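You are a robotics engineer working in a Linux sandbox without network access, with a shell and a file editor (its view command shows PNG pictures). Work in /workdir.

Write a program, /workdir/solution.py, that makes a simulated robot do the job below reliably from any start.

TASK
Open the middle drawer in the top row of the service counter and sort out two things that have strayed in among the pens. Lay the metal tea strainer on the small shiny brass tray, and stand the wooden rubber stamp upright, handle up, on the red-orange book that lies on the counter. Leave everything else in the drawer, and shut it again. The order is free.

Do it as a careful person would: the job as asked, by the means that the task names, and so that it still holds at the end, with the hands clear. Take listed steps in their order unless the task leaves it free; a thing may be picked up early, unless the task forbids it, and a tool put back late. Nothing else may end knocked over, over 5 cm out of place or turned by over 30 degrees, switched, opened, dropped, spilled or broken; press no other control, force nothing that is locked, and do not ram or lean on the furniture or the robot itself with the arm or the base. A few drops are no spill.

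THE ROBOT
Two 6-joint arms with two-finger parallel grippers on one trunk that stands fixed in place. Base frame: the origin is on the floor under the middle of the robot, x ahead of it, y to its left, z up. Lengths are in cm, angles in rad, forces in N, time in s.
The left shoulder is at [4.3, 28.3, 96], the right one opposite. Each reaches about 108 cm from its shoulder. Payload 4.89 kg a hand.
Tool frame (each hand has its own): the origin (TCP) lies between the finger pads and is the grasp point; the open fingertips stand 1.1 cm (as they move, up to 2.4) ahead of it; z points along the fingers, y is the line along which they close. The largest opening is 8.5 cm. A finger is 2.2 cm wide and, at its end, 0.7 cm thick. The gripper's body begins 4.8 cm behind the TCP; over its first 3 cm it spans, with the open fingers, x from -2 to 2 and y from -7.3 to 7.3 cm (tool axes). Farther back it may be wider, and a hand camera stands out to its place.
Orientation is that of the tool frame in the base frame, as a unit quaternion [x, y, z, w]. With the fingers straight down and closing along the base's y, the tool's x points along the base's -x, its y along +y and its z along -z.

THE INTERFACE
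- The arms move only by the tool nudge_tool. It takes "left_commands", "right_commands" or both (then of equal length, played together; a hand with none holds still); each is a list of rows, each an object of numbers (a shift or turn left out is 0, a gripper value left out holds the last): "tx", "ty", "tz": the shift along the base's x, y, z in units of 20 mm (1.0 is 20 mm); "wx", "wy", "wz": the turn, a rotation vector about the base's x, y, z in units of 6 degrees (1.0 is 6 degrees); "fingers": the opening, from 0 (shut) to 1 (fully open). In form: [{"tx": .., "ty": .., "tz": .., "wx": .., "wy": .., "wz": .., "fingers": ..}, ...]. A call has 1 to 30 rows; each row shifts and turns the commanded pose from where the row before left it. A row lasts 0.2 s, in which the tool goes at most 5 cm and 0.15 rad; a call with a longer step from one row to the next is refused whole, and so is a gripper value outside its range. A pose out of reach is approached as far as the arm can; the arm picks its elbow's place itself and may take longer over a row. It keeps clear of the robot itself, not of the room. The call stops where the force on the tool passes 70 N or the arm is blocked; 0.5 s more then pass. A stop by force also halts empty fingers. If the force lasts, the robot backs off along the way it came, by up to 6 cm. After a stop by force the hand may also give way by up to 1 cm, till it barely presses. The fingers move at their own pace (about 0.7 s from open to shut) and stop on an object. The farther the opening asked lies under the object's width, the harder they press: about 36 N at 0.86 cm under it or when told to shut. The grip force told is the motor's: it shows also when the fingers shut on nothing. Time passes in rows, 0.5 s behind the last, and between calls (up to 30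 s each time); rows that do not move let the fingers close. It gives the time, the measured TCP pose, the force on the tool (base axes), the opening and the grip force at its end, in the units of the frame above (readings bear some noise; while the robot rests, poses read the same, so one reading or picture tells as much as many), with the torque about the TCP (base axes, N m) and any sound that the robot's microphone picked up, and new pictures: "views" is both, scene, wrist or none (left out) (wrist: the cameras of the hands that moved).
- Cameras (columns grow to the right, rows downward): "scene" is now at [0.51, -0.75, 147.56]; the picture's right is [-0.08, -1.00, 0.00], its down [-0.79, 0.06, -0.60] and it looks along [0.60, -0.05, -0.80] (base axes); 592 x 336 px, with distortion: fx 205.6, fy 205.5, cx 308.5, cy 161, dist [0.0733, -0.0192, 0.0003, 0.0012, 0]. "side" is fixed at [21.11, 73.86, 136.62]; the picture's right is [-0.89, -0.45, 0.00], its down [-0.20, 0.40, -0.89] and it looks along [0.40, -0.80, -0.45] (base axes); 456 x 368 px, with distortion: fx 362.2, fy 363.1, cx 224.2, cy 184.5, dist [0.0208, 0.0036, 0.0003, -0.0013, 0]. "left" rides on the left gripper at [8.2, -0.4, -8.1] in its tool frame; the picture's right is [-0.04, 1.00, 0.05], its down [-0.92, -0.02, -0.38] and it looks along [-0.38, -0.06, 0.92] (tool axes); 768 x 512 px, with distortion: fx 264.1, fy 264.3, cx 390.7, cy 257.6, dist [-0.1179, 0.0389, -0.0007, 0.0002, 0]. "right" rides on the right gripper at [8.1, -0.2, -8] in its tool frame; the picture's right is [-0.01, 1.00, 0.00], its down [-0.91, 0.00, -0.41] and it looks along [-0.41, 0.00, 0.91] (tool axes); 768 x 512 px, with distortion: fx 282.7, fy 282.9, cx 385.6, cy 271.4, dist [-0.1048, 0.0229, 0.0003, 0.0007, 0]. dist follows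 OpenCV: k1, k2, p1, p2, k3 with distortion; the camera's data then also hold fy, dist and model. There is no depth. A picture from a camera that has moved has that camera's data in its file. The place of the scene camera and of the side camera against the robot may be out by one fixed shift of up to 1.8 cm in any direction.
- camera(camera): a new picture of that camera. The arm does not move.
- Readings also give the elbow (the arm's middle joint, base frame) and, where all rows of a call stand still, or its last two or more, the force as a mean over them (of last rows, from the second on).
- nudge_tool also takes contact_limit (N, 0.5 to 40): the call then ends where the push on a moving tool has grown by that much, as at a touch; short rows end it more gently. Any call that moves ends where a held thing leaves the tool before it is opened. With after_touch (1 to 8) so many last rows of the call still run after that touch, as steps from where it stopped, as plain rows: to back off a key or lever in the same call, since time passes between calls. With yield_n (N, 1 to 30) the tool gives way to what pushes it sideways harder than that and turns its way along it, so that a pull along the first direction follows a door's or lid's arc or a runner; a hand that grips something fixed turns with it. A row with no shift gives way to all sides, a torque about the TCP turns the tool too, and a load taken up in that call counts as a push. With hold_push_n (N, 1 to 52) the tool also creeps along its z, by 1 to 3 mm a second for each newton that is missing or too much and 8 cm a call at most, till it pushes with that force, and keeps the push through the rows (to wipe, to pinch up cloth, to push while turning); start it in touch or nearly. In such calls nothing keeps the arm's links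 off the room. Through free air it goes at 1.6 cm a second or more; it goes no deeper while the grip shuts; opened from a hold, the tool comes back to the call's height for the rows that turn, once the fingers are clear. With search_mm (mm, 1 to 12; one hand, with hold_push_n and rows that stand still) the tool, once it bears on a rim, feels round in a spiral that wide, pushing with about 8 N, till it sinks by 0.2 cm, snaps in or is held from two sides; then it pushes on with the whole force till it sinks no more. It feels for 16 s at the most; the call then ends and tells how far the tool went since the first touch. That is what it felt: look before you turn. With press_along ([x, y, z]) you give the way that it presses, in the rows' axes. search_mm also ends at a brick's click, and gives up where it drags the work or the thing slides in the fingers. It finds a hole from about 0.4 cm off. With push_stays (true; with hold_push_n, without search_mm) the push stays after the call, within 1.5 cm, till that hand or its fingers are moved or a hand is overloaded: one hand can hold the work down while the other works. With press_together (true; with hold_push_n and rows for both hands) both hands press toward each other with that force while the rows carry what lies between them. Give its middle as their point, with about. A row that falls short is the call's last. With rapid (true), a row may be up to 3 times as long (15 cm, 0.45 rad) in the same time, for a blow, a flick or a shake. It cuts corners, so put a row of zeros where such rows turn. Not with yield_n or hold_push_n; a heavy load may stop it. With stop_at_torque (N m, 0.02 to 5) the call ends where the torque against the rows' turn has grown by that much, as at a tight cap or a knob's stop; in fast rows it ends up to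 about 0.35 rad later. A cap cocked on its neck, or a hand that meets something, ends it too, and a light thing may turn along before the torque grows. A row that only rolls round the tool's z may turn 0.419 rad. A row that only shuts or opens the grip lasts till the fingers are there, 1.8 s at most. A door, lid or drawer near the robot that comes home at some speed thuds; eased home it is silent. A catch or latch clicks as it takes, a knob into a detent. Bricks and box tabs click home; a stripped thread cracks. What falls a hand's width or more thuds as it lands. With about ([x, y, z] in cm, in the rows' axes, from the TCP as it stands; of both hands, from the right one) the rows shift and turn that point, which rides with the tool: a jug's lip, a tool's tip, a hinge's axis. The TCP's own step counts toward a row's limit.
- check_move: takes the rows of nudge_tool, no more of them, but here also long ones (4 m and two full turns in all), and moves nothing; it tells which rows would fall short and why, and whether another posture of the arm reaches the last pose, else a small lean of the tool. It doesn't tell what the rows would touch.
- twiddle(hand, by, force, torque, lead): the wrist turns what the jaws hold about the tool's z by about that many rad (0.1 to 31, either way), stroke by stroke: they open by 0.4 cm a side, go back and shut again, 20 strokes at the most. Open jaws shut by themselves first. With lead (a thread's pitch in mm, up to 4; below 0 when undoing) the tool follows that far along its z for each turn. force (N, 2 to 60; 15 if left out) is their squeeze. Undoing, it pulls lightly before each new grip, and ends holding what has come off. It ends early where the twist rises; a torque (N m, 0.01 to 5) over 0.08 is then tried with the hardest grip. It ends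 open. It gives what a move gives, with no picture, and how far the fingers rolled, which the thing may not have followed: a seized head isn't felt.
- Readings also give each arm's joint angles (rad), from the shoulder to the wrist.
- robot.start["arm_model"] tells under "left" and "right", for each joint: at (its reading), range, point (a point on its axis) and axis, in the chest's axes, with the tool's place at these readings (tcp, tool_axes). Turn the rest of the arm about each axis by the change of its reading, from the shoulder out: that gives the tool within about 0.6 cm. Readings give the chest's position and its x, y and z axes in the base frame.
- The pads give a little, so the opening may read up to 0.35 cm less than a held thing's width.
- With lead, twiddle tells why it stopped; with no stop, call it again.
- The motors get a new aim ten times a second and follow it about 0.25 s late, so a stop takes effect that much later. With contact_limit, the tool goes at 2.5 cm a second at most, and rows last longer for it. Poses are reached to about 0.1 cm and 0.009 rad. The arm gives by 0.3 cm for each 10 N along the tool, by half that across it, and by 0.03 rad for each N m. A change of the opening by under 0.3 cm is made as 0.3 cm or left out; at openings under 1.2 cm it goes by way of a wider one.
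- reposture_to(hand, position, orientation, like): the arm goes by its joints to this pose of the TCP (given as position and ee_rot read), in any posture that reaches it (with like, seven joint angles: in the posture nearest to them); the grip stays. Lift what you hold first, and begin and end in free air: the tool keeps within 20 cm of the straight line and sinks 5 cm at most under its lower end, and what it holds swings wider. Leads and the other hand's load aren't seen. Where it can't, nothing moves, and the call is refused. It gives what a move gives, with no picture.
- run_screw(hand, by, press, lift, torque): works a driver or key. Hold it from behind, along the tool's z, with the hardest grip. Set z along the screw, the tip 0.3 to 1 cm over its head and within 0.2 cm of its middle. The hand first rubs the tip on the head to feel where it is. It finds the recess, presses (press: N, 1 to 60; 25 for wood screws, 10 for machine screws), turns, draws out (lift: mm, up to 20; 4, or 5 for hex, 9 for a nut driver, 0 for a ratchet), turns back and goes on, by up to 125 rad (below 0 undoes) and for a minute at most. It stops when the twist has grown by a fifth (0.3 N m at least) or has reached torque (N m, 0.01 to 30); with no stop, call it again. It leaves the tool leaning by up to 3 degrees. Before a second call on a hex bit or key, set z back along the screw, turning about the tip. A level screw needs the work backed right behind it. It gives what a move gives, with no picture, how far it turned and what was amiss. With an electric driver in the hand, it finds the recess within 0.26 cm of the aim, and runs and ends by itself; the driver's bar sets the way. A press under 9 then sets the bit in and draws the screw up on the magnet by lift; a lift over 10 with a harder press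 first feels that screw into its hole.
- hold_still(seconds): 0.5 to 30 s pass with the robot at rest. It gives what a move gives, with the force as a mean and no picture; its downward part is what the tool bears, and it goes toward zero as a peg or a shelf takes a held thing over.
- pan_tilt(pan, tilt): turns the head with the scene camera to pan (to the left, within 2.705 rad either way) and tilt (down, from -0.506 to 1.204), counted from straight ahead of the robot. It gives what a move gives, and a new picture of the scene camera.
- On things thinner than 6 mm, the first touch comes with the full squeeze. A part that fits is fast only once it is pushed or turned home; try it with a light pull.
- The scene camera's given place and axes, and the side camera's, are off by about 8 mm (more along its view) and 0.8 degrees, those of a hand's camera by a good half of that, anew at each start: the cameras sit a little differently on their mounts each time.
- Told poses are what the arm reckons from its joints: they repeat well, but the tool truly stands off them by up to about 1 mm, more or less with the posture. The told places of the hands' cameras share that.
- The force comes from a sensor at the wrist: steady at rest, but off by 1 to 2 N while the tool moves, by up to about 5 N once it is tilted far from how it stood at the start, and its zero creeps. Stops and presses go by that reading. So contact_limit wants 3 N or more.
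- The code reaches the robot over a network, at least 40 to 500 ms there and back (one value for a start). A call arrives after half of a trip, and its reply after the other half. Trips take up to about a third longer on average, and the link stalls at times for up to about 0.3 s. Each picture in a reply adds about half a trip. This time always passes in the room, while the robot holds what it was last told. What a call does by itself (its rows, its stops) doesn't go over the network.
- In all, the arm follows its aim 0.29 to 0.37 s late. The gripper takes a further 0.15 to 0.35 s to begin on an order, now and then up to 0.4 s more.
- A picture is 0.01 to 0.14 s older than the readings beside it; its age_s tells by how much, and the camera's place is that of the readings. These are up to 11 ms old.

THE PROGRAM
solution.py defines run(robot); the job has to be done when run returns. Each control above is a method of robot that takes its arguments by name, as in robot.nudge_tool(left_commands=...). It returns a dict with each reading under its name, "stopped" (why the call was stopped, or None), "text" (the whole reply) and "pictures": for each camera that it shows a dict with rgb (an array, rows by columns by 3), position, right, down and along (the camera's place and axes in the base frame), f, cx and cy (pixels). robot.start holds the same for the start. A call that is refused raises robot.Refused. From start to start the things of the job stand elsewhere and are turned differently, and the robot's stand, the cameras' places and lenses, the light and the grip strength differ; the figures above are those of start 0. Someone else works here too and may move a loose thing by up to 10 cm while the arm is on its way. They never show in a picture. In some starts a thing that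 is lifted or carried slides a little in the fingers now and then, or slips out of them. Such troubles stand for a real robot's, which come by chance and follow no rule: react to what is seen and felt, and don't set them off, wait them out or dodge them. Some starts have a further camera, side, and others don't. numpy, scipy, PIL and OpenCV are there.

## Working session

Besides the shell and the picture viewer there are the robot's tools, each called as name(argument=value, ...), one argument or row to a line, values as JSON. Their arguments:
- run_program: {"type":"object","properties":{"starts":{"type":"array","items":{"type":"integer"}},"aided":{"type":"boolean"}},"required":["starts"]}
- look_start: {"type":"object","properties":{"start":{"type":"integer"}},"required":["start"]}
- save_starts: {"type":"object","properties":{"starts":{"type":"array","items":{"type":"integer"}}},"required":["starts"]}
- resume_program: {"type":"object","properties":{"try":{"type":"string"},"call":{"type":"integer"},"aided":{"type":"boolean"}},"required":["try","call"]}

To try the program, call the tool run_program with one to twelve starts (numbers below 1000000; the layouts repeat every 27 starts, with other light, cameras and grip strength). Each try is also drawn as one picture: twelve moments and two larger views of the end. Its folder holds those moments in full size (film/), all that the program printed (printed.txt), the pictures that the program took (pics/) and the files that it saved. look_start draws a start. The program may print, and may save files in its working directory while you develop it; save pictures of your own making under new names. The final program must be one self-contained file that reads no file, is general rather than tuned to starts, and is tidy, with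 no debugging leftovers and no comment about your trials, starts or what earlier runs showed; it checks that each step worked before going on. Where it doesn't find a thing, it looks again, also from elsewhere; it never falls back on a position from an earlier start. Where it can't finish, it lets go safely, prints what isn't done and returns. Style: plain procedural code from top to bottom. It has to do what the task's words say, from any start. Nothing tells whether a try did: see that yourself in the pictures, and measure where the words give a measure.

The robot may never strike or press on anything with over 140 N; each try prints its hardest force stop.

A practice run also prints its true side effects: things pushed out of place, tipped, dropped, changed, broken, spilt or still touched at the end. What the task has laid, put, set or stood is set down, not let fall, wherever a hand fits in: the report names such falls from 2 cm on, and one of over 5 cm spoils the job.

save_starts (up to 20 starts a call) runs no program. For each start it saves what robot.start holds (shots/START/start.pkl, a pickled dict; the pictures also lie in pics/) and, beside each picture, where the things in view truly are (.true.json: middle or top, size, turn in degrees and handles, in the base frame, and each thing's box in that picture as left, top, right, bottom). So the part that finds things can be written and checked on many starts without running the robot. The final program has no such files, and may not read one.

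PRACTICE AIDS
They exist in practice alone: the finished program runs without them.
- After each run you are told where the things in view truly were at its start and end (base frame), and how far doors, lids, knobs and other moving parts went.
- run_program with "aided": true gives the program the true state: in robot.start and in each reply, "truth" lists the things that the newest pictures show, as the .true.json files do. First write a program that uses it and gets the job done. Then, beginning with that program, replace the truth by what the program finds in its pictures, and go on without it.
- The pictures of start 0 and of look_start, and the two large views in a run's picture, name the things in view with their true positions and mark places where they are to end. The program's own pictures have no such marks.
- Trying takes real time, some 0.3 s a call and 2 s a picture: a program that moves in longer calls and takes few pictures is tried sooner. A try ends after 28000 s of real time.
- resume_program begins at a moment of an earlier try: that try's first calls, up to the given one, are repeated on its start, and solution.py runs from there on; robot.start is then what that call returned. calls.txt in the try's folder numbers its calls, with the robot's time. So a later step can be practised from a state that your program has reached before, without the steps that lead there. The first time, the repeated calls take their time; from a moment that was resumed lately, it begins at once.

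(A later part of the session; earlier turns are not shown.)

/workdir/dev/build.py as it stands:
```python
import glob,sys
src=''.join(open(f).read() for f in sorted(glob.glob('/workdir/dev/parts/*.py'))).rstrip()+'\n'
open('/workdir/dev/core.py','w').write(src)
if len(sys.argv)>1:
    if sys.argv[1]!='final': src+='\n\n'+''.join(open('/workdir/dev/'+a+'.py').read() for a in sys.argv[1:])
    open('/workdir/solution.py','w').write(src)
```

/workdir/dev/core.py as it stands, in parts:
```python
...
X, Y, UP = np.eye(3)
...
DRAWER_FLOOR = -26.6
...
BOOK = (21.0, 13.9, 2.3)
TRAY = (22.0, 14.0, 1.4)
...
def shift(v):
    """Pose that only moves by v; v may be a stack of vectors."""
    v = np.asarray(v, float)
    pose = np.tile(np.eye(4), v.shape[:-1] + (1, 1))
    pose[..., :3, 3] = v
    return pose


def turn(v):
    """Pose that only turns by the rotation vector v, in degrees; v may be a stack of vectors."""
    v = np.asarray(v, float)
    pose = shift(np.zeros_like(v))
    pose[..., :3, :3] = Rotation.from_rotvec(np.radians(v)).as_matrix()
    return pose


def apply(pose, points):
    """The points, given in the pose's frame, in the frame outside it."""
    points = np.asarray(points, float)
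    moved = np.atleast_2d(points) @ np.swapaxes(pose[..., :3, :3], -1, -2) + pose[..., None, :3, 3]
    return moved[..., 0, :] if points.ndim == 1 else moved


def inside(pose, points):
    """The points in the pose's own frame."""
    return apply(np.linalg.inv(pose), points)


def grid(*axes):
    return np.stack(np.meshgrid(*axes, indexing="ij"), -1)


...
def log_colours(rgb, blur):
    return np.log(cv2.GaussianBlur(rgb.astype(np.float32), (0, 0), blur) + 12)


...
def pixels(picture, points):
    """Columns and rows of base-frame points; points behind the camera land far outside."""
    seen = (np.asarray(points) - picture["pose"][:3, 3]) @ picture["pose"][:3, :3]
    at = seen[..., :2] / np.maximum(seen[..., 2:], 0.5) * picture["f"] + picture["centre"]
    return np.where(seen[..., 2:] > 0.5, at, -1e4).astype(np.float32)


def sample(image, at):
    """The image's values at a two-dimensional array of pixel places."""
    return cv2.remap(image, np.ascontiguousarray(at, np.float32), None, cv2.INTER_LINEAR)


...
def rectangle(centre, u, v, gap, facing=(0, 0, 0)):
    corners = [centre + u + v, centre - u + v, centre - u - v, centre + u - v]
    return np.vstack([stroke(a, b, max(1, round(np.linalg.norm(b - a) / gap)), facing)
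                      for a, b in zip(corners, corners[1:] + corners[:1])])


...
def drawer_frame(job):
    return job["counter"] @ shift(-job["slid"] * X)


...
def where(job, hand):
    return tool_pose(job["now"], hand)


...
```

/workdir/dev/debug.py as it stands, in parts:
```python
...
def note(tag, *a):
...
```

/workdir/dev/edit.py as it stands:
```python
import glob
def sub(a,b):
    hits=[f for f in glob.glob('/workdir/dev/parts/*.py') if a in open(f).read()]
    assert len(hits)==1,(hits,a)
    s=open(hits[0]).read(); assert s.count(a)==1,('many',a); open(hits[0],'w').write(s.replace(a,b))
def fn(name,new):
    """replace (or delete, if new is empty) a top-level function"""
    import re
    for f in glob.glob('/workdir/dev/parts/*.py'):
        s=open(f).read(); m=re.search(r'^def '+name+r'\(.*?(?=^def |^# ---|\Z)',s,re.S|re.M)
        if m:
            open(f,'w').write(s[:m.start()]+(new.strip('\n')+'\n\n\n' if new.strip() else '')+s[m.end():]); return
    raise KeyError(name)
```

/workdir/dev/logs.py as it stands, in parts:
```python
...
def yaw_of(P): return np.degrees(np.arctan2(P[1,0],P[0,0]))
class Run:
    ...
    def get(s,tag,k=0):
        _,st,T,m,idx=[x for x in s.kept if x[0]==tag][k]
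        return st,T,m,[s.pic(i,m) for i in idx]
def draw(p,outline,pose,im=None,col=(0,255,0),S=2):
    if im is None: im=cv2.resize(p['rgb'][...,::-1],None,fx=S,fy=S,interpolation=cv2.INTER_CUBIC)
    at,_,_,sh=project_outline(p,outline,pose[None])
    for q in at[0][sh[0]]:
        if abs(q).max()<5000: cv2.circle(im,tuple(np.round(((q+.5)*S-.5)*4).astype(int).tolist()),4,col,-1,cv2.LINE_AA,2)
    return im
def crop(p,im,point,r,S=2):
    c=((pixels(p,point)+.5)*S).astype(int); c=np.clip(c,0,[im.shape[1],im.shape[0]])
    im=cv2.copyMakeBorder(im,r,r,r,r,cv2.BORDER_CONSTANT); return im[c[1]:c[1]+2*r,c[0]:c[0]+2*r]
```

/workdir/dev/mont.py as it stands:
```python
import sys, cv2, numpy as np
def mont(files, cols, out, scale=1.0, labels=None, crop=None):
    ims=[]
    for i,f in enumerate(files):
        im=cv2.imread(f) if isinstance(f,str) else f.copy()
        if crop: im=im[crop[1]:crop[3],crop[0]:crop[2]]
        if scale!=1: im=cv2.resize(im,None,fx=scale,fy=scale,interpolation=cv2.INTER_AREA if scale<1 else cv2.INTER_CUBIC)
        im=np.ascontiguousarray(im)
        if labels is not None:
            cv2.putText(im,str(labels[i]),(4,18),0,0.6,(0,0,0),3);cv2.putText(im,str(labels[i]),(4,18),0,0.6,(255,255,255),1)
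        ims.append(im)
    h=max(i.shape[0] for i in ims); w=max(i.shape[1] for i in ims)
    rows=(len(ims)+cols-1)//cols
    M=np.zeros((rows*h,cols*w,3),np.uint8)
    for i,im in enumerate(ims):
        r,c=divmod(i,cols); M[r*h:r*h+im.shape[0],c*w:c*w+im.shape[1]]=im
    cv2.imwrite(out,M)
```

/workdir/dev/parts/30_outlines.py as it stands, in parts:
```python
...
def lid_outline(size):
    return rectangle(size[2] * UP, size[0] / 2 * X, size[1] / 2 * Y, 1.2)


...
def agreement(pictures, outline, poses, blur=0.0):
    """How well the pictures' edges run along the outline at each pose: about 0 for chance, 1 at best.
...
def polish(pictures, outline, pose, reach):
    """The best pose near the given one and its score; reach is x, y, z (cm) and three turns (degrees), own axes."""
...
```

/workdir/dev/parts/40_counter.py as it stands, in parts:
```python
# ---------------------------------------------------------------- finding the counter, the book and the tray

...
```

```bash
cd /workdir && sed -n '/NOTE.*handle </,/NOTE.*open/p' runs/010_start33/printed.txt | cut -c1-200 | head -30; grep -a "CHECK\|no route\|REFUSED" runs/010*/printed.txt | cut -c1-220; grep -ah "NOTE.*counter" runs/010*/printed.txt | sed 's/.*> 0/0/'; grep -a "stopped" runs/010*/printed.txt | grep -v click | cut -c1-150
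```

```text
NOTE 36 handle <[72.56 23.02 70.01] yaw -0.8 tilt 0.0> 0.60  ERR [-0.04  0.02  0.01]
NOTE 36 options ((left handle_hold 90 31.94) (left handle_hold -90 31.94) (right handle_hold 90 22.98)) 
  call 38 46.1 right 4 [67.28, 22.87, 87.46] F [0.9, -0.1, 0.6] w 8.52 
  call 39 48.3 right 7 [67.34, 22.87, 106.58] F [1.3, 0.3, 0.3] w 8.52 
  call 40 53.2 right 21 [39.92, -51.91, 124.11] F [0.5, -0.1, 0.2] w 8.52 
  call 41 55.3 left 3 [39.95, 51.96, 124.03] F [0.4, 0.1, -0.7] w 3.24 
  call 43 59.6 left 17 [69.51, 22.97, 73.78] F [0.0, -0.4, -1.4] w 3.24 
  call 44 62.2 left 9 [71.95, 23.09, 70.74] F [-0.2, -0.5, -1.3] w 3.24 
  call 45 64.2 left 3 [71.97, 23.09, 70.76] F [1.8, -0.5, -0.9] w 1.16 
  call 46 70.7 left 29 [40.42, 23.59, 70.98] F [3.7, -5.8, 0.3] w 1.16 
  call 47 73.3 left 3 [40.42, 23.59, 70.98] F [0.5, -0.1, -1.3] w 2.8 
  call 48 75.2 left 6 [38.67, 23.7, 74.49] F [0.7, -0.1, -1.7] w 2.8 
NOTE 48 options ((left wall_hold (8 1 0) 39.40) (left wall_hold (8 -1 0) 39.40) (left wall_hold (8 -1 15) 39.40)) 
  call 49 76.8 left 3 [38.68, 23.7, 74.49] F [0.7, -0.1, -1.7] w 3.2 
NOTE 49 no route left -0.75 <[52.67 46.8  75.1 ] yaw 179.2 tilt 180.0> 
NOTE 49 options ((left wall_hold (8 -1 0) 39.40) (left wall_hold (8 -1 15) 39.40) (left wall_hold (11 1 0) 39.40)) 
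  call 50 78.3 left 3 [38.68, 23.7, 74.49] F [0.6, -0.1, -1.6] w 3.2 
NOTE 50 no route left -0.75 <[52.03 -0.2  75.1 ] yaw 179.2 tilt 180.0> 
NOTE 50 options ((left wall_hold (8 -1 15) 39.40) (left wall_hold (11 1 0) 39.40) (left wall_hold (11 1 15) 39.40)) 
  call 51 79.7 left 3 [38.68, 23.7, 74.49] F [0.5, -0.1, -1.7] w 3.2 
NOTE 51 no route left -0.75 <[50.99 -0.18 74.96] yaw 179.2 tilt 165.0> 
NOTE 51 options ((left wall_hold (11 1 0) 39.40) (left wall_hold (11 1 15) 39.40) (left wall_hold (11 -1 0) 39.40)) 
  call 52 81.2 left 3 [38.68, 23.7, 74.49] F [0.7, 0.1, -1.6] w 3.2 
NOTE 52 no route left -0.75 <[55.67 46.76 75.1 ] yaw 179.2 tilt 180.0> 
NOTE 52 options ((left wall_hold (11 1 15) 39.40) (left wall_hold (11 -1 0) 39.40) (left wall_hold (11 -1 15) 39.40)) 
  call 53 82.6 left 3 [38.68, 23.7, 74.49] F [0.7, -0.3, -1.5] w 3.2 
NOTE 53 no route left -0.75 <[54.63 46.77 74.96] yaw 179.2 tilt 165.0> 
NOTE 53 options ((left wall_hold (11 -1 0) 39.40) (left wall_hold (11 -1 15) 39.40) (left wall_hold (15 1 0) 39.40)) 
  call 54 84.1 left 3 [38.68, 23.7, 74.49] F [0.6, -0.2, -1.7] w 3.2 
NOTE 54 no route left -0.75 <[55.03 -0.24 75.1 ] yaw 179.2 tilt 180.0> 
runs/010_start33/printed.txt:NOTE 49 no route left -0.75 <[52.67 46.8  75.1 ] yaw 179.2 tilt 180.0> 
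runs/010_start33/printed.txt:NOTE 50 no route left -0.75 <[52.03 -0.2  75.1 ] yaw 179.2 tilt 180.0> 
runs/010_start33/printed.txt:NOTE 51 no route left -0.75 <[50.99 -0.18 74.96] yaw 179.2 tilt 165.0> 
runs/010_start33/printed.txt:NOTE 52 no route left -0.75 <[55.67 46.76 75.1 ] yaw 179.2 tilt 180.0> 
runs/010_start33/printed.txt:NOTE 53 no route left -0.75 <[54.63 46.77 74.96] yaw 179.2 tilt 165.0> 
runs/010_start33/printed.txt:NOTE 54 no route left -0.75 <[55.03 -0.24 75.1 ] yaw 179.2 tilt 180.0> 
runs/010_start33/printed.txt:NOTE 54 no route left -0.42 <[68.4  23.08 89.12] yaw 179.2 tilt 175.0> 
runs/010_start33/printed.txt:NOTE 55 no route left 0.05 <[65.33 32.12 82.11] yaw 179.2 tilt 178.0> 
runs/010_start33/printed.txt:NOTE 55 no route left 0.05 <[61.27 32.18 82.26] yaw 179.2 tilt 168.0> 
runs/010_start33/printed.txt:NOTE 55 no route left 0.05 <[69.3  32.07 81.27] yaw 179.2 tilt 172.0> 
runs/010_start33/printed.txt:NOTE 68 no route left -0.42 <[38.72 23.49 74.47] yaw 89.2 tilt 156.0> 
runs/010_start33/printed.txt:NOTE 69 no route left -0.42 <[38.72 23.49 74.47] yaw -90.8 tilt 156.0> 
0.82  ERR <[-0.03  0.13 -0.06] yaw -0.1 tilt 0.0>
0.84  ERR <[ 0.02 -0.33 -0.03] yaw -0.1 tilt 0.0>
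0.83  ERR <[ 0.07  0.27 -0.01] yaw -0.2 tilt 0.0>
0.75  ERR <[0.09 0.08 0.03] yaw -0.3 tilt 0.0>
0.82  ERR <[0.05 0.28 0.  ] yaw -0.2 tilt 0.0>
0.82  ERR <[ 0.05 -0.29 -0.1 ] yaw -0.0 tilt 0.0>
0.82  ERR <[-0.02 -0.31 -0.1 ] yaw 0.0 tilt 0.0>
0.80  ERR <[ 0.   -0.07 -0.04] yaw -0.3 tilt 0.0>
0.81  ERR <[ 0.08 -0.41 -0.16] yaw 0.1 tilt 0.0>
0.85  ERR <[ 0.04 -0.01 -0.04] yaw 0.1 tilt 0.0>
0.83  ERR <[-0.01 -0.17 -0.04] yaw 0.0 tilt 0.0>
0.83  ERR <[ 0.06 -0.1  -0.13] yaw 0.1 tilt 0.0>
```

```bash
cd /workdir/dev && cat >> logs.py <<'E'
def true_pose(T,name):
    t=T[{'stamp':'rubber stamp','strainer':'tea strainer','book':'book','tray':'brass tray'}[name]]
    if name=='tray':
        c=np.array(t['centre'])-.7*UP if 'centre' in t else np.array(t['top'])-.4*UP
        return shift(c)@turn(t['yaw']*UP)
    if name=='book': return shift([*t['centre'][:2],t['foot_top_z'][0]])@turn((t['yaw']+90)*UP)
    if name=='stamp': return shift([*t['centre'][:2],t['foot_top_z'][0]])@turn(t['yaw']*UP)
    return shift(t['centre'])@turn(t['yaw']*UP)@turn(-13.7*Y)
def all_runs(*pre):
    import glob
    return sorted(sum([glob.glob('/workdir/runs/%s_*'%p) for p in pre],[]),key=lambda d:int(d.split('start')[-1])%27)
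E
cat > t10.py <<'E'
from logs import *
ims=[];lab=[]
for d in all_runs('009','010'):
    r=Run(d); st,T,m,P=r.get('counter')
    pts=apply(st['counter'],grid(np.arange(60,0,-.5),np.arange(80,-80,-.5),[1.0])[:,:,0])
    S=np.array([np.where(sample(p['free'],pixels(p,pts))[...,None]>0,sample(p['rgb'],pixels(p,pts)),np.nan) for p in P])
    top=np.nan_to_num(np.nanmedian(S,0)); L=np.log(top+12); base=np.median(L[60:].reshape(-1,3),0); out=[]
    for n in('book','tray'):
        q=inside(true_pose(T,n),pts); k=(abs(q[...,0])<9)&(abs(q[...,1])<5); c=np.median(L[k],0)-base
        out.append(np.array([c[0],c[0]-c[1],c[1]-c[2]]))
    print(d[-11:],np.exp(base)-12,*out)
    ims.append(np.uint8(top)[...,::-1]); lab.append(d.split('start')[-1])
mont(ims,4,'m0.png',labels=lab,scale=1.2)
E
python3 t10.py 2>&1 | grep -v -i "warn\|nanmed"
```

```text
/010_start0 [203.  159.5 100.5] [-0.04  0.6   0.27] [-0.22  0.28  0.93]
/009_start1 [218. 174. 116.] [-0.09  0.57  0.22] [-0.26  0.23  0.42]
/009_start2 [216.  149.5 108. ] [-0.16  0.58  0.15] [-0.24  0.28  0.63]
/009_start3 [216. 181. 133.] [-0.02  0.57  0.37] [-0.29  0.22  0.8 ]
/010_start4 [224.  184.  124.5] [-0.06  0.59  0.2 ] [-0.2   0.25  0.67]
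/010_start5 [203.  149.5 108. ] [-0.07  0.66  0.19] [-0.29  0.29  0.4 ]
/009_start6 [193. 142.  89.] [-0.03  0.62  0.27] [-0.14  0.22  0.47]
010_start33 [243. 203. 119.] [-0.02  0.62  0.35] [-0.2   0.3   0.69]
/010_start7 [216.5 151.  103. ] [-0.12  0.51  0.4 ] [-0.31  0.24  0.67]
/010_start8 [188.5 144.  106. ] [0.02 0.5  0.41] [-0.17  0.33  0.46]
/010_start9 [194. 154. 105.] [-0.07  0.58  0.26] [-0.3   0.31  0.53]
009_start10 [185. 137.  93.] [-0.04  0.53  0.33] [-0.34  0.19  0.61]
010_start37 [193.  144.5  86. ] [-0.05  0.47  0.2 ] [-0.24  0.25  0.54]
010_start11 [196. 143. 100.] [-0.03  0.6   0.39] [-0.19  0.22  0.67]
010_start12 [219. 162. 116.] [-0.03  0.59  0.57] [-0.23  0.22  0.47]
010_start13 [204. 149.  91.] [0.01 0.6  0.32] [-0.18  0.3   0.78]
010_start14 [236.5 172.5 119. ] [-0.14  0.53  0.28] [-0.33  0.26  0.61]
009_start19 [176.5 141.   99.5] [0.14 0.62 0.3 ] [-0.07  0.3   0.63]
```

View /workdir/dev/m0.png

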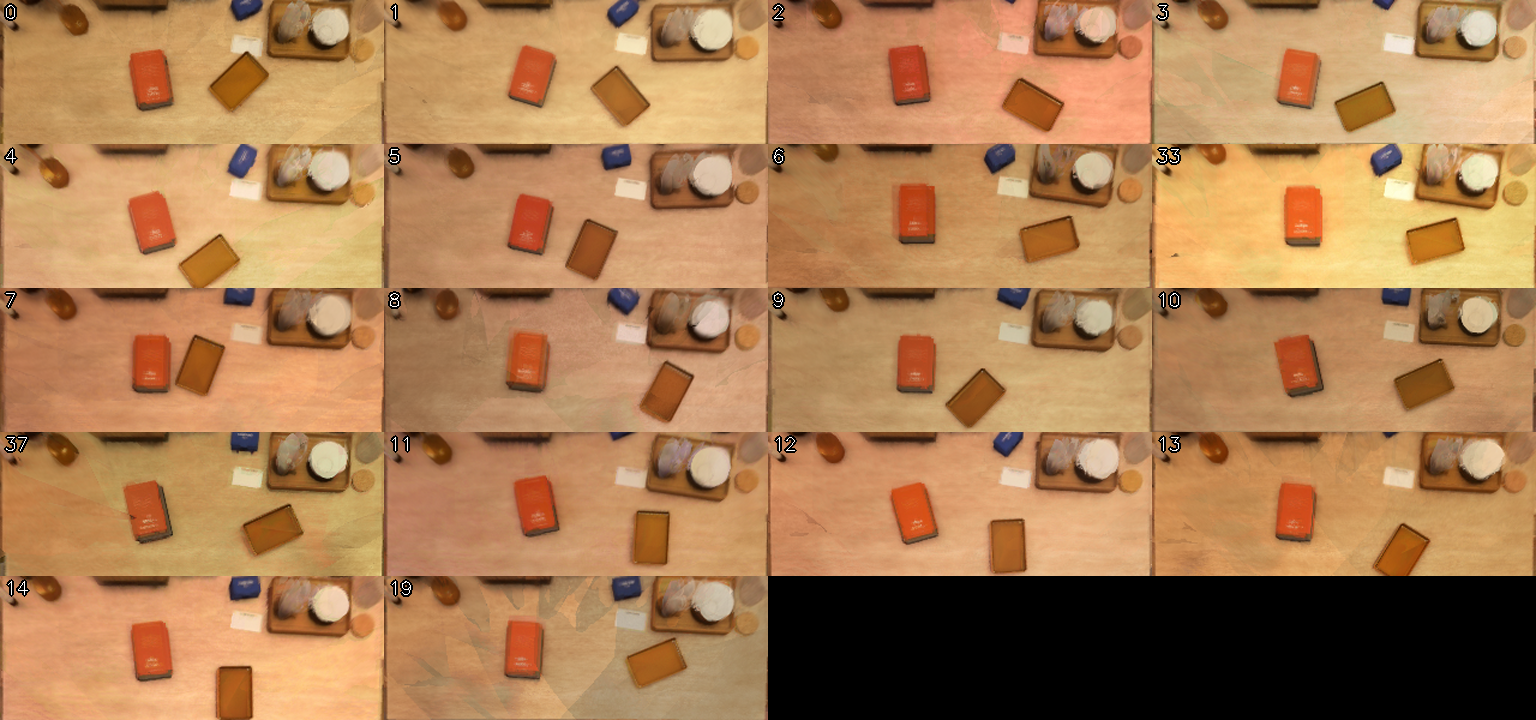

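```bash
cd /workdir/dev && python3 - <<'E'
from edit import *
sub("finding the counter, the book and the tray","finding the counter and the things")
s=open('parts/30_outlines.py').read()
s+='''def search(pictures, outline, poses, gap):
    """The best fit among poses that lie on a grid with this gap, and its score."""
    scores = agreement(pictures, outline, poses, 0.35 * gap)
    fits = []
    for _ in range(4):
        best = poses[np.argmax(scores)]
        fits.append(polish(pictures, outline, best, (gap, gap, 0, 0, 0, 6)))
        alike = (np.linalg.norm(poses[:, :3, 3] - best[:3, 3], axis=1) < 1.5) & (poses[:, :3, 0] @ best[:3, 0] > 0.95)
        scores[alike] = -1
    return max(fits, key=lambda fit: fit[1])


def spun(frame, spots, yaws):
    """Poses at each of the spots in the frame, with each of the turns about its z."""
    return (frame @ shift(spots).reshape(-1, 1, 4, 4) @ turn(np.outer(yaws, UP))).reshape(-1, 4, 4)


'''
open('parts/30_outlines.py','w').write(s)
s=open('parts/40_counter.py').read()
s+='''def tints(pictures, points):
    """For a grid of points on the counter: how much red outweighs green and blue there, beyond the counter's own hue."""
    total, seen = np.zeros(points.shape), np.zeros(points.shape[:2])
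    for picture in pictures:
        at = pixels(picture, points)
        free = sample(picture["free"], at) > 0
        if free.sum() > 800:
            colours = sample(log_colours(picture["rgb"], 1.0), at)
            total[free] += colours[free] - np.median(colours[free], axis=0)
            seen[free] += 1
    colours = cv2.blur(total, (9, 9)) / np.maximum(cv2.blur(seen, (9, 9)), 0.3)[..., None]
    return colours[..., 0] - colours[..., 1], colours[..., 0] - colours[..., 2]


def find_base(job, name, pictures):
    """Finds the book or the tray on the counter by its colour and its outline; tells whether it did."""
    spots = grid(np.arange(1.0, 50), np.arange(-75.0, 76), [0])[:, :, 0]
    points = apply(job["counter"], spots + UP)
    red, warm = tints(pictures, points)
    if name == "book":
        likely = red > max(0.33, 0.8 * red.max())
    else:
        likely = (warm > 0.4) & (red < 0.45) & (np.linalg.norm(points - job["things"]["book"][:3, 3], axis=2) > 12)
    if not likely.any():
        return False
    outline = lid_outline(BOOK if name == "book" else TRAY)
    pose, score = search(pictures, outline, spun(job["counter"], spots[likely], np.arange(0, 180, 6)), 1.0)
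    note("found " + name, pose, score)
    if score > 0.45:
        job["things"][name] = pose
    return score > 0.45


def rests(name):
    """The ways in which a thing lies on a level surface, the likeliest first."""
    if name == "stamp":
        return [np.eye(4), shift([0, 3, 1.55]) @ turn(91.5 * X), shift([-2, 0, 3.6]) @ turn(112 * Y)]
    return [shift(2.45 * UP) @ turn(-13.7 * Y), shift(0.25 * UP) @ turn(180 * X), shift(3.1 * UP)]


'''
open('parts/40_counter.py','w').write(s)
E
python3 build.py; cat > t11.py <<'E'
from logs import *
import time
L=[]
core.note=lambda *a:L.append(a)
for d in all_runs('009','010'):
    r=Run(d); st,T,m,P=r.get('counter'); job=dict(st,things={}); out=[]
    for n in('book','tray'):
        t=time.time(); find_base(job,n,P); E=np.linalg.inv(true_pose(T,n))@L[-1][1]
        out+=[n,E[:3,3],round((yaw_of(E)+90)%180-90,1),round(L[-1][2],2),'%.1fs'%(time.time()-t)]
    print(d[-11:],*out)
E
python3 t11.py; cat > t12.py <<'E'
from logs import *
import time
ims=[];lab=[]
for d in all_runs('009','010'):
    r=Run(d); st,T,m,P=r.get('inside'); out=[]; F=drawer_frame(st)
    for n,f,yaws in(('stamp',stamp_outline,np.arange(0,180,15)),('strainer',strainer_outline,np.arange(0,360,8))):
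        rest=rests(n)[0]; o=f(rest); t=time.time()
        pose,s=search(P,o,spun(F,grid(np.arange(5,43.5,.6),np.arange(-21.6,21.7,.6),[DRAWER_FLOOR]),yaws),.6)
        tp=true_pose(T,n); E=np.linalg.inv(tp)@pose@rest; tt=T['rubber stamp' if n=='stamp' else 'tea strainer']
        out+=[n,inside(F,tp[:3,3]).round(1),round(yaw_of(np.linalg.inv(F)@tp)),tt['tilt'],E[:3,3],round((yaw_of(E)+90)%(180 if n=='stamp' else 360)-90,1),round(s,2),'%.0fs'%(time.time()-t)]
        p=min(P,key=lambda p:np.linalg.norm(pixels(p,tp[:3,3])-p['centre']+[0,60]))
        ims.append(crop(p,draw(p,o,pose),tp[:3,3]+2*UP,125)); lab.append(d.split('start')[-1])
    print(d[-11:],*out)
mont(ims,8,'m0.png',labels=lab,scale=.8)
E
python3 t12.py
```

```text
/010_start0 book [ 0.27  0.13 -0.06] -0.2 0.72 0.3s tray [-0.   -0.27 -0.06] 0.3 0.68 0.4s
/009_start1 book [ 0.31  0.08 -0.08] 0.2 0.77 0.3s tray [ 0.05 -0.09 -0.08] -0.2 0.7 0.4s
/009_start2 book [ 0.57 -0.01 -0.23] 0.6 0.73 0.3s tray [-0.05  0.19 -0.23] -0.5 0.73 0.4s
/009_start3 book [ 0.23 -0.01 -0.12] 0.2 0.79 0.3s tray [ 0.07  0.13 -0.12] -0.2 0.74 0.5s
/010_start4 book [ 0.25  0.01 -0.04] -0.5 0.74 0.3s tray [ 0.09  0.11 -0.04] -0.2 0.68 0.5s
/010_start5 book [ 0.19 -0.14 -0.16] 0.5 0.75 0.3s tray [-0.04  0.2  -0.16] 0.3 0.69 0.4s
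/009_start6 book [ 0.61 -0.07 -0.43] 0.1 0.69 0.2s tray [ 0.26  0.04 -0.43] 0.6 0.68 0.3s
010_start33 book [ 0.1  -0.02 -0.1 ] 0.2 0.76 0.2s tray [ 0.24 -0.1  -0.1 ] -0.1 0.71 0.3s
/010_start7 book [ 0.13  0.04 -0.04] 0.1 0.78 0.3s tray [ 0.36 -0.23 -0.04] -0.6 0.71 0.4s
/010_start8 book [ 0.39 -0.13 -0.04] -0.5 0.71 0.2s tray [ 0.27  0.18 -0.04] -0.2 0.7 0.3s
/010_start9 book [ 0.28 -0.08 -0.13] 0.1 0.75 0.3s tray [ 0.21  0.14 -0.13] -0.3 0.72 0.4s
009_start10 book [ 0.4   0.24 -0.12] -0.5 0.72 0.3s tray [ 0.07 -0.14 -0.12] 1.0 0.68 0.4s
010_start37 book [ 0.18  0.08 -0.1 ] -0.0 0.7 0.2s tray [ 0.18 -0.08 -0.1 ] 0.5 0.67 0.3s
010_start11 book [ 0.2  -0.16 -0.03] -0.1 0.74 0.3s tray [ 0.19  0.11 -0.03] -0.4 0.69 0.4s
010_start12 book [ 0.28  0.01 -0.01] 0.1 0.81 0.3s tray [-0.04 -0.14 -0.01] -0.7 0.7 0.4s
010_start13 book [ 0.35 -0.12  0.03] -0.5 0.76 0.3s tray [-0.15 -0.07  0.03] -0.5 0.69 0.4s
010_start14 book [0.28 0.1  0.  ] 0.2 0.74 0.3s tray [-0.11  0.15  0.  ] 0.3 0.71 0.4s
009_start19 book [ 0.22  0.11 -0.  ] -0.4 0.75 0.3s tray [ 0.18  0.16 -0.  ] 0.8 0.68 0.4s
/010_start0 stamp [ 37.5  18.4 -26.5] -134 0 [-0.2   0.01 -0.06] -0.6 0.38 1s strainer [ 18.4  -8.  -24.1] 175 3 [-0.07  0.03  0.01] -0.8 0.51 2s
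/009_start1 stamp [ 31.8   7.4 -26.5] -94 0 [ 0.06  0.05 -0.08] -1.5 0.42 1s strainer [ 26.  -16.4 -24.1] 161 3 [-0.09  0.04 -0.01] -2.0 0.61 2s
/009_start2 stamp [ 30.9  -4.1 -26.4] 72 0 [ 0.01  0.01 -0.23] -4.4 0.39 1s strainer [ 29.5 -12.3 -24. ] -167 3 [ 0.16 -0.03 -0.22] -0.2 0.64 2s
/009_start3 stamp [ 30.2  15.1 -26.5] -55 0 [ 0.04  0.11 -0.12] -0.4 0.4 1s strainer [ 14.7 -13.3 -24.1] 108 3 [ 0.15  0.09 -0.11] 0.6 0.54 2s
/010_start4 stamp [ 30.1  18.8 -26.6] 99 0 [ 0.04  0.09 -0.04] 0.0 0.42 1s strainer [ 12.9 -13.3 -24.2] -6 3 [ 0.18 -0.12 -0.03] 1.0 0.48 2s
/010_start5 stamp [  8.6   4.4 -26.4] 23 0 [-0.   -0.02 -0.16] -0.2 0.43 1s strainer [ 26.3 -11.4 -24.1] 8 3 [ 0.11 -0.23 -0.04] -0.2 0.67 2s
/009_start6 stamp [ 18.7  15.5 -26.2] -160 0 [-0.05 -0.02 -0.43] 0.2 0.46 1s strainer [ 42.   -9.  -23.9] 113 3 [-0.3  -0.27 -0.22] -0.1 0.64 2s
010_start33 stamp [ 18.6  14.4 -26.5] -160 0 [ 0.08 -0.02 -0.1 ] 1.8 0.32 1s strainer [ 41.8 -10.1 -24.2] 113 3 [ 0.17 -0.1   0.01] 0.7 0.68 2s
/010_start7 stamp [ 17.   -5.7 -26.6] -2 0 [ 0.04  0.04 -0.04] -0.4 0.5 1s strainer [ 31.3 -12.9 -24.2] 17 3 [ 0.08 -0.18 -0.01] -1.1 0.66 2s
/010_start8 stamp [ 37.3   6.1 -26.6] 131 0 [-0.03  0.02 -0.04] 0.2 0.49 1s strainer [ 39.8 -18.6 -24.2] 158 3 [0.03 0.17 0.01] -1.0 0.38 2s
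/010_start9 stamp [ 22.8  12.  -26.5] 2 0 [-0.08  0.19 -0.13] 2.7 0.42 1s strainer [ 39.4 -17.8 -24.2] 157 3 [ 0.16  0.08 -0.02] -0.7 0.58 2s
009_start10 stamp [ 16.8  -5.3 -26.5] -17 0 [-0.1   0.08 -0.12] -0.9 0.38 1s strainer [ 36.2 -11.7 -24.2] -74 3 [ 0.18  0.17 -0.01] 0.5 0.59 2s
010_start37 stamp [ 16.8  -5.7 -26.5] -17 0 [-0.09 -0.08 -0.1 ] 0.0 0.49 1s strainer [ 36.2 -12.2 -24.2] -74 3 [ 0.07 -0.01  0.04] 0.3 0.58 2s
010_start11 stamp [ 35.   18.2 -26.6] 111 0 [-0.04  0.04 -0.03] -2.3 0.48 1s strainer [ 18.5 -19.4 -24.2] 170 3 [-0.07  0.02  0.04] -2.3 0.46 2s
010_start12 stamp [ 34.   10.4 -26.6] 69 0 [-0.    0.08 -0.01] 0.1 0.48 1s strainer [ 29.2 -11.1 -24.2] -167 3 [0.06 0.07 0.03] 1.0 0.66 2s
010_start13 stamp [ 33.2  10.8 -26.6] 166 0 [0.02 0.02 0.03] 0.7 0.42 1s strainer [ 25.3 -13.8 -24.2] 132 3 [0.18 0.   0.04] -2.2 0.51 2s
010_start14 stamp [ 24.9   7.1 -26.6] -146 0 [ 0.07 -0.09  0.  ] 0.5 0.38 1s strainer [ 24.9 -10.9 -24.2] 177 0 [0.18 0.06 0.01] 0.2 0.62 2s
009_start19 stamp [ 10.4  -3.9 -26.6] 44 0 [-0.03  0.1  -0.  ] 2.7 0.37 1s strainer [ 27.3 -12.1 -24.2] 66 3 [ 0.22 -0.07 -0.  ] 0.3 0.61 2s
```

View /workdir/dev/m0.png

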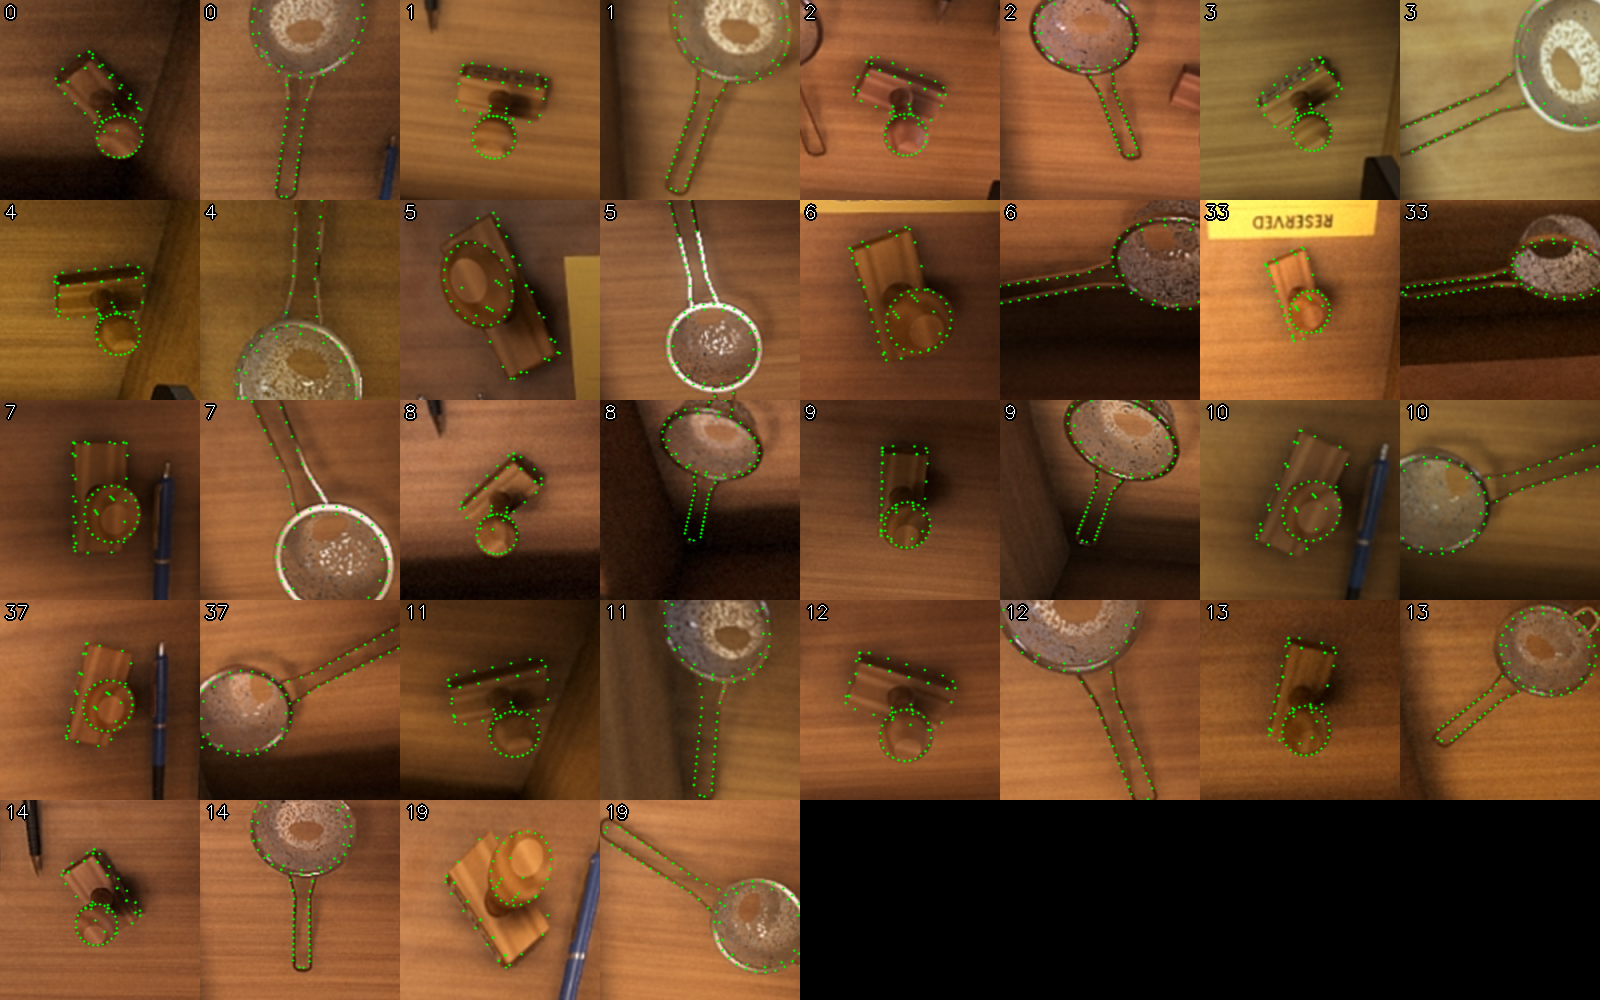

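```bash
cd /workdir/dev && cat > t13.py <<'E'
from logs import *
import collections
R=collections.defaultdict(list)
for d in all_runs('009','010'):
    r=Run(d); st,T,m,P=r.get('inside'); F=r.C@shift(-T['middle top drawer']['now']*X)
    for n,f,step in(('stamp',stamp_outline,15),('strainer',strainer_outline,8)):
        tp=true_pose(T,n)
        for k,rest in enumerate(rests(n)):
          o=f(rest); poses=spun(F,grid(np.arange(5,43.5,.7),np.arange(-21.6,21.7,.7),[DRAWER_FLOOR]),np.arange(0,180 if (n,k)==('stamp',0) else 360,step))
          for Q in (P,P[1:3],P[1:2]):
            far=np.linalg.norm((poses[:,:3,3]-tp[:3,3])[:,:2],axis=1)>(2.5 if k==0 else 0)
            fp,s=search(Q,o,poses[far],.7)
            if k==0:
                g=tp@np.linalg.inv(rest); g[2,3]=F[2,3]+DRAWER_FLOOR; ts=polish(Q,o,g,(.5,.5,0,0,0,4))[1]; R[n,'true',len(Q)].append(ts)
            R[n,'rest%d'%k,len(Q)].append(s)
for k in sorted(R): print(k,(np.array(R[k])*100).astype(int))
E
time python3 t13.py
```

```text
('stamp', 'rest0', 1) [33 34 34 38 31 30 38 36 33 27 33 39 30 29 26 27 32 27]
('stamp', 'rest0', 2) [19 24 20 21 17 22 21 22 26 18 19 21 18 22 20 19 24 18]
('stamp', 'rest0', 4) [19 20 21 21 19 19 23 21 23 17 21 22 23 21 22 21 21 16]
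('stamp', 'rest1', 1) [30 35 36 33 24 29 29 30 32 30 39 26 41 35 32 29 35 30]
('stamp', 'rest1', 2) [20 26 24 25 18 24 24 24 26 26 31 21 22 25 25 20 24 19]
('stamp', 'rest1', 4) [15 22 22 22 16 21 25 24 33 22 25 18 22 22 21 18 18 17]
('stamp', 'rest2', 1) [30 43 38 47 45 46 51 34 50 34 44 43 48 47 46 41 49 35]
('stamp', 'rest2', 2) [22 23 25 25 28 30 30 20 30 22 27 29 29 32 25 26 30 25]
('stamp', 'rest2', 4) [22 22 21 22 23 25 22 22 27 21 22 26 25 24 24 23 24 21]
('stamp', 'true', 1) [38 48 43 41 37  0 20  1 30 47 41  0 46 45 43 38 44  0]
('stamp', 'true', 2) [39 42 39 42 40  0 17  1 19 50 43  0 33 46 43 41 39  0]
('stamp', 'true', 4) [38 41 41 41 42 44 49 32 50 49 42 38 49 47 47 41 38 37]
('strainer', 'rest0', 1) [29 42 42 41 34 44 41 41 50 40 43 42 41 37 42 35 35 42]
('strainer', 'rest0', 2) [23 31 42 31 24 42 42 36 40 34 38 40 39 29 36 28 29 42]
('strainer', 'rest0', 4) [24 31 40 30 28 41 40 42 37 34 36 38 39 28 36 26 30 35]
('strainer', 'rest1', 1) [60 58 63 43 43 59 56 51 61 47 49 51 50 48 65 52 72 57]
('strainer', 'rest1', 2) [40 54 44 40 39 38 44 45 50 38 45 40 39 44 46 41 50 40]
('strainer', 'rest1', 4) [37 44 39 37 35 38 34 47 40 31 35 36 36 36 39 33 42 38]
('strainer', 'rest2', 1) [46 44 58 36 30 59 49 43 61 41 42 53 51 36 60 50 60 52]
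('strainer', 'rest2', 2) [29 47 51 30 22 53 54 47 52 38 39 48 47 28 49 36 47 48]
('strainer', 'rest2', 4) [37 47 49 44 35 52 48 49 48 35 37 44 43 39 47 36 43 46]
('strainer', 'true', 1) [55 62 69  0 12 67 68 67 69 48 62 64 62 40 71 59 69 65]
('strainer', 'true', 2) [46 62 64  0 10 69 68 67 71 43 62 60 60 37 63 54 67 64]
('strainer', 'true', 4) [50 60 64 53 48 68 67 67 66 38 58 59 58 46 65 51 61 61]
real	3m19.853s
user	3m20.092s
sys	0m0.328s
```

```bash
cd /workdir/dev && cat > t14.py <<'E'
from logs import *
ims=[]
for d in ('010_start9','009_start6'):
    r=Run(d); st,T,m,P=r.get('inside'); F=r.C@shift(-T['middle top drawer']['now']*X); print(st['slid'],T['middle top drawer']['now'],T['tea strainer'],inside(F,T['tea strainer']['centre']))
    tp=true_pose(T,'strainer')
    for p in P[1:3]:
        p['rgb']=np.uint8(255*(p['rgb']/255)**.5)
        im=draw(p,rectangle(np.array([24,0,DRAWER_FLOOR]),20.3*X,22.9*Y,2),F,S=3)
        ims.append(crop(p,im,tp[:3,3],300,3)[100:500])
mont(ims,2,'m0.png')
E
python3 t14.py
```

```text
39.300000000000004 39.09 {'name': 'tea strainer', 'centre': [70.7, -17.1, 60.8], 'size': [18.4, 6.5, 4.7], 'yaw': 161.0, 'tilt': 3, 'foot_top_z': [58.3, 63.4], 'handles': [[74.5, -18.5, 59.9]]} [ 39.26 -17.73 -24.3 ]
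39.208215889166745 39.39 {'name': 'tea strainer', 'centre': [78.4, 12.8, 61.4], 'size': [18.4, 6.5, 4.7], 'yaw': 112.0, 'tilt': 3, 'foot_top_z': [58.9, 64.0], 'handles': [[79.9, 9.1, 60.5]]} [ 41.74 -10.12 -24.3 ]
```

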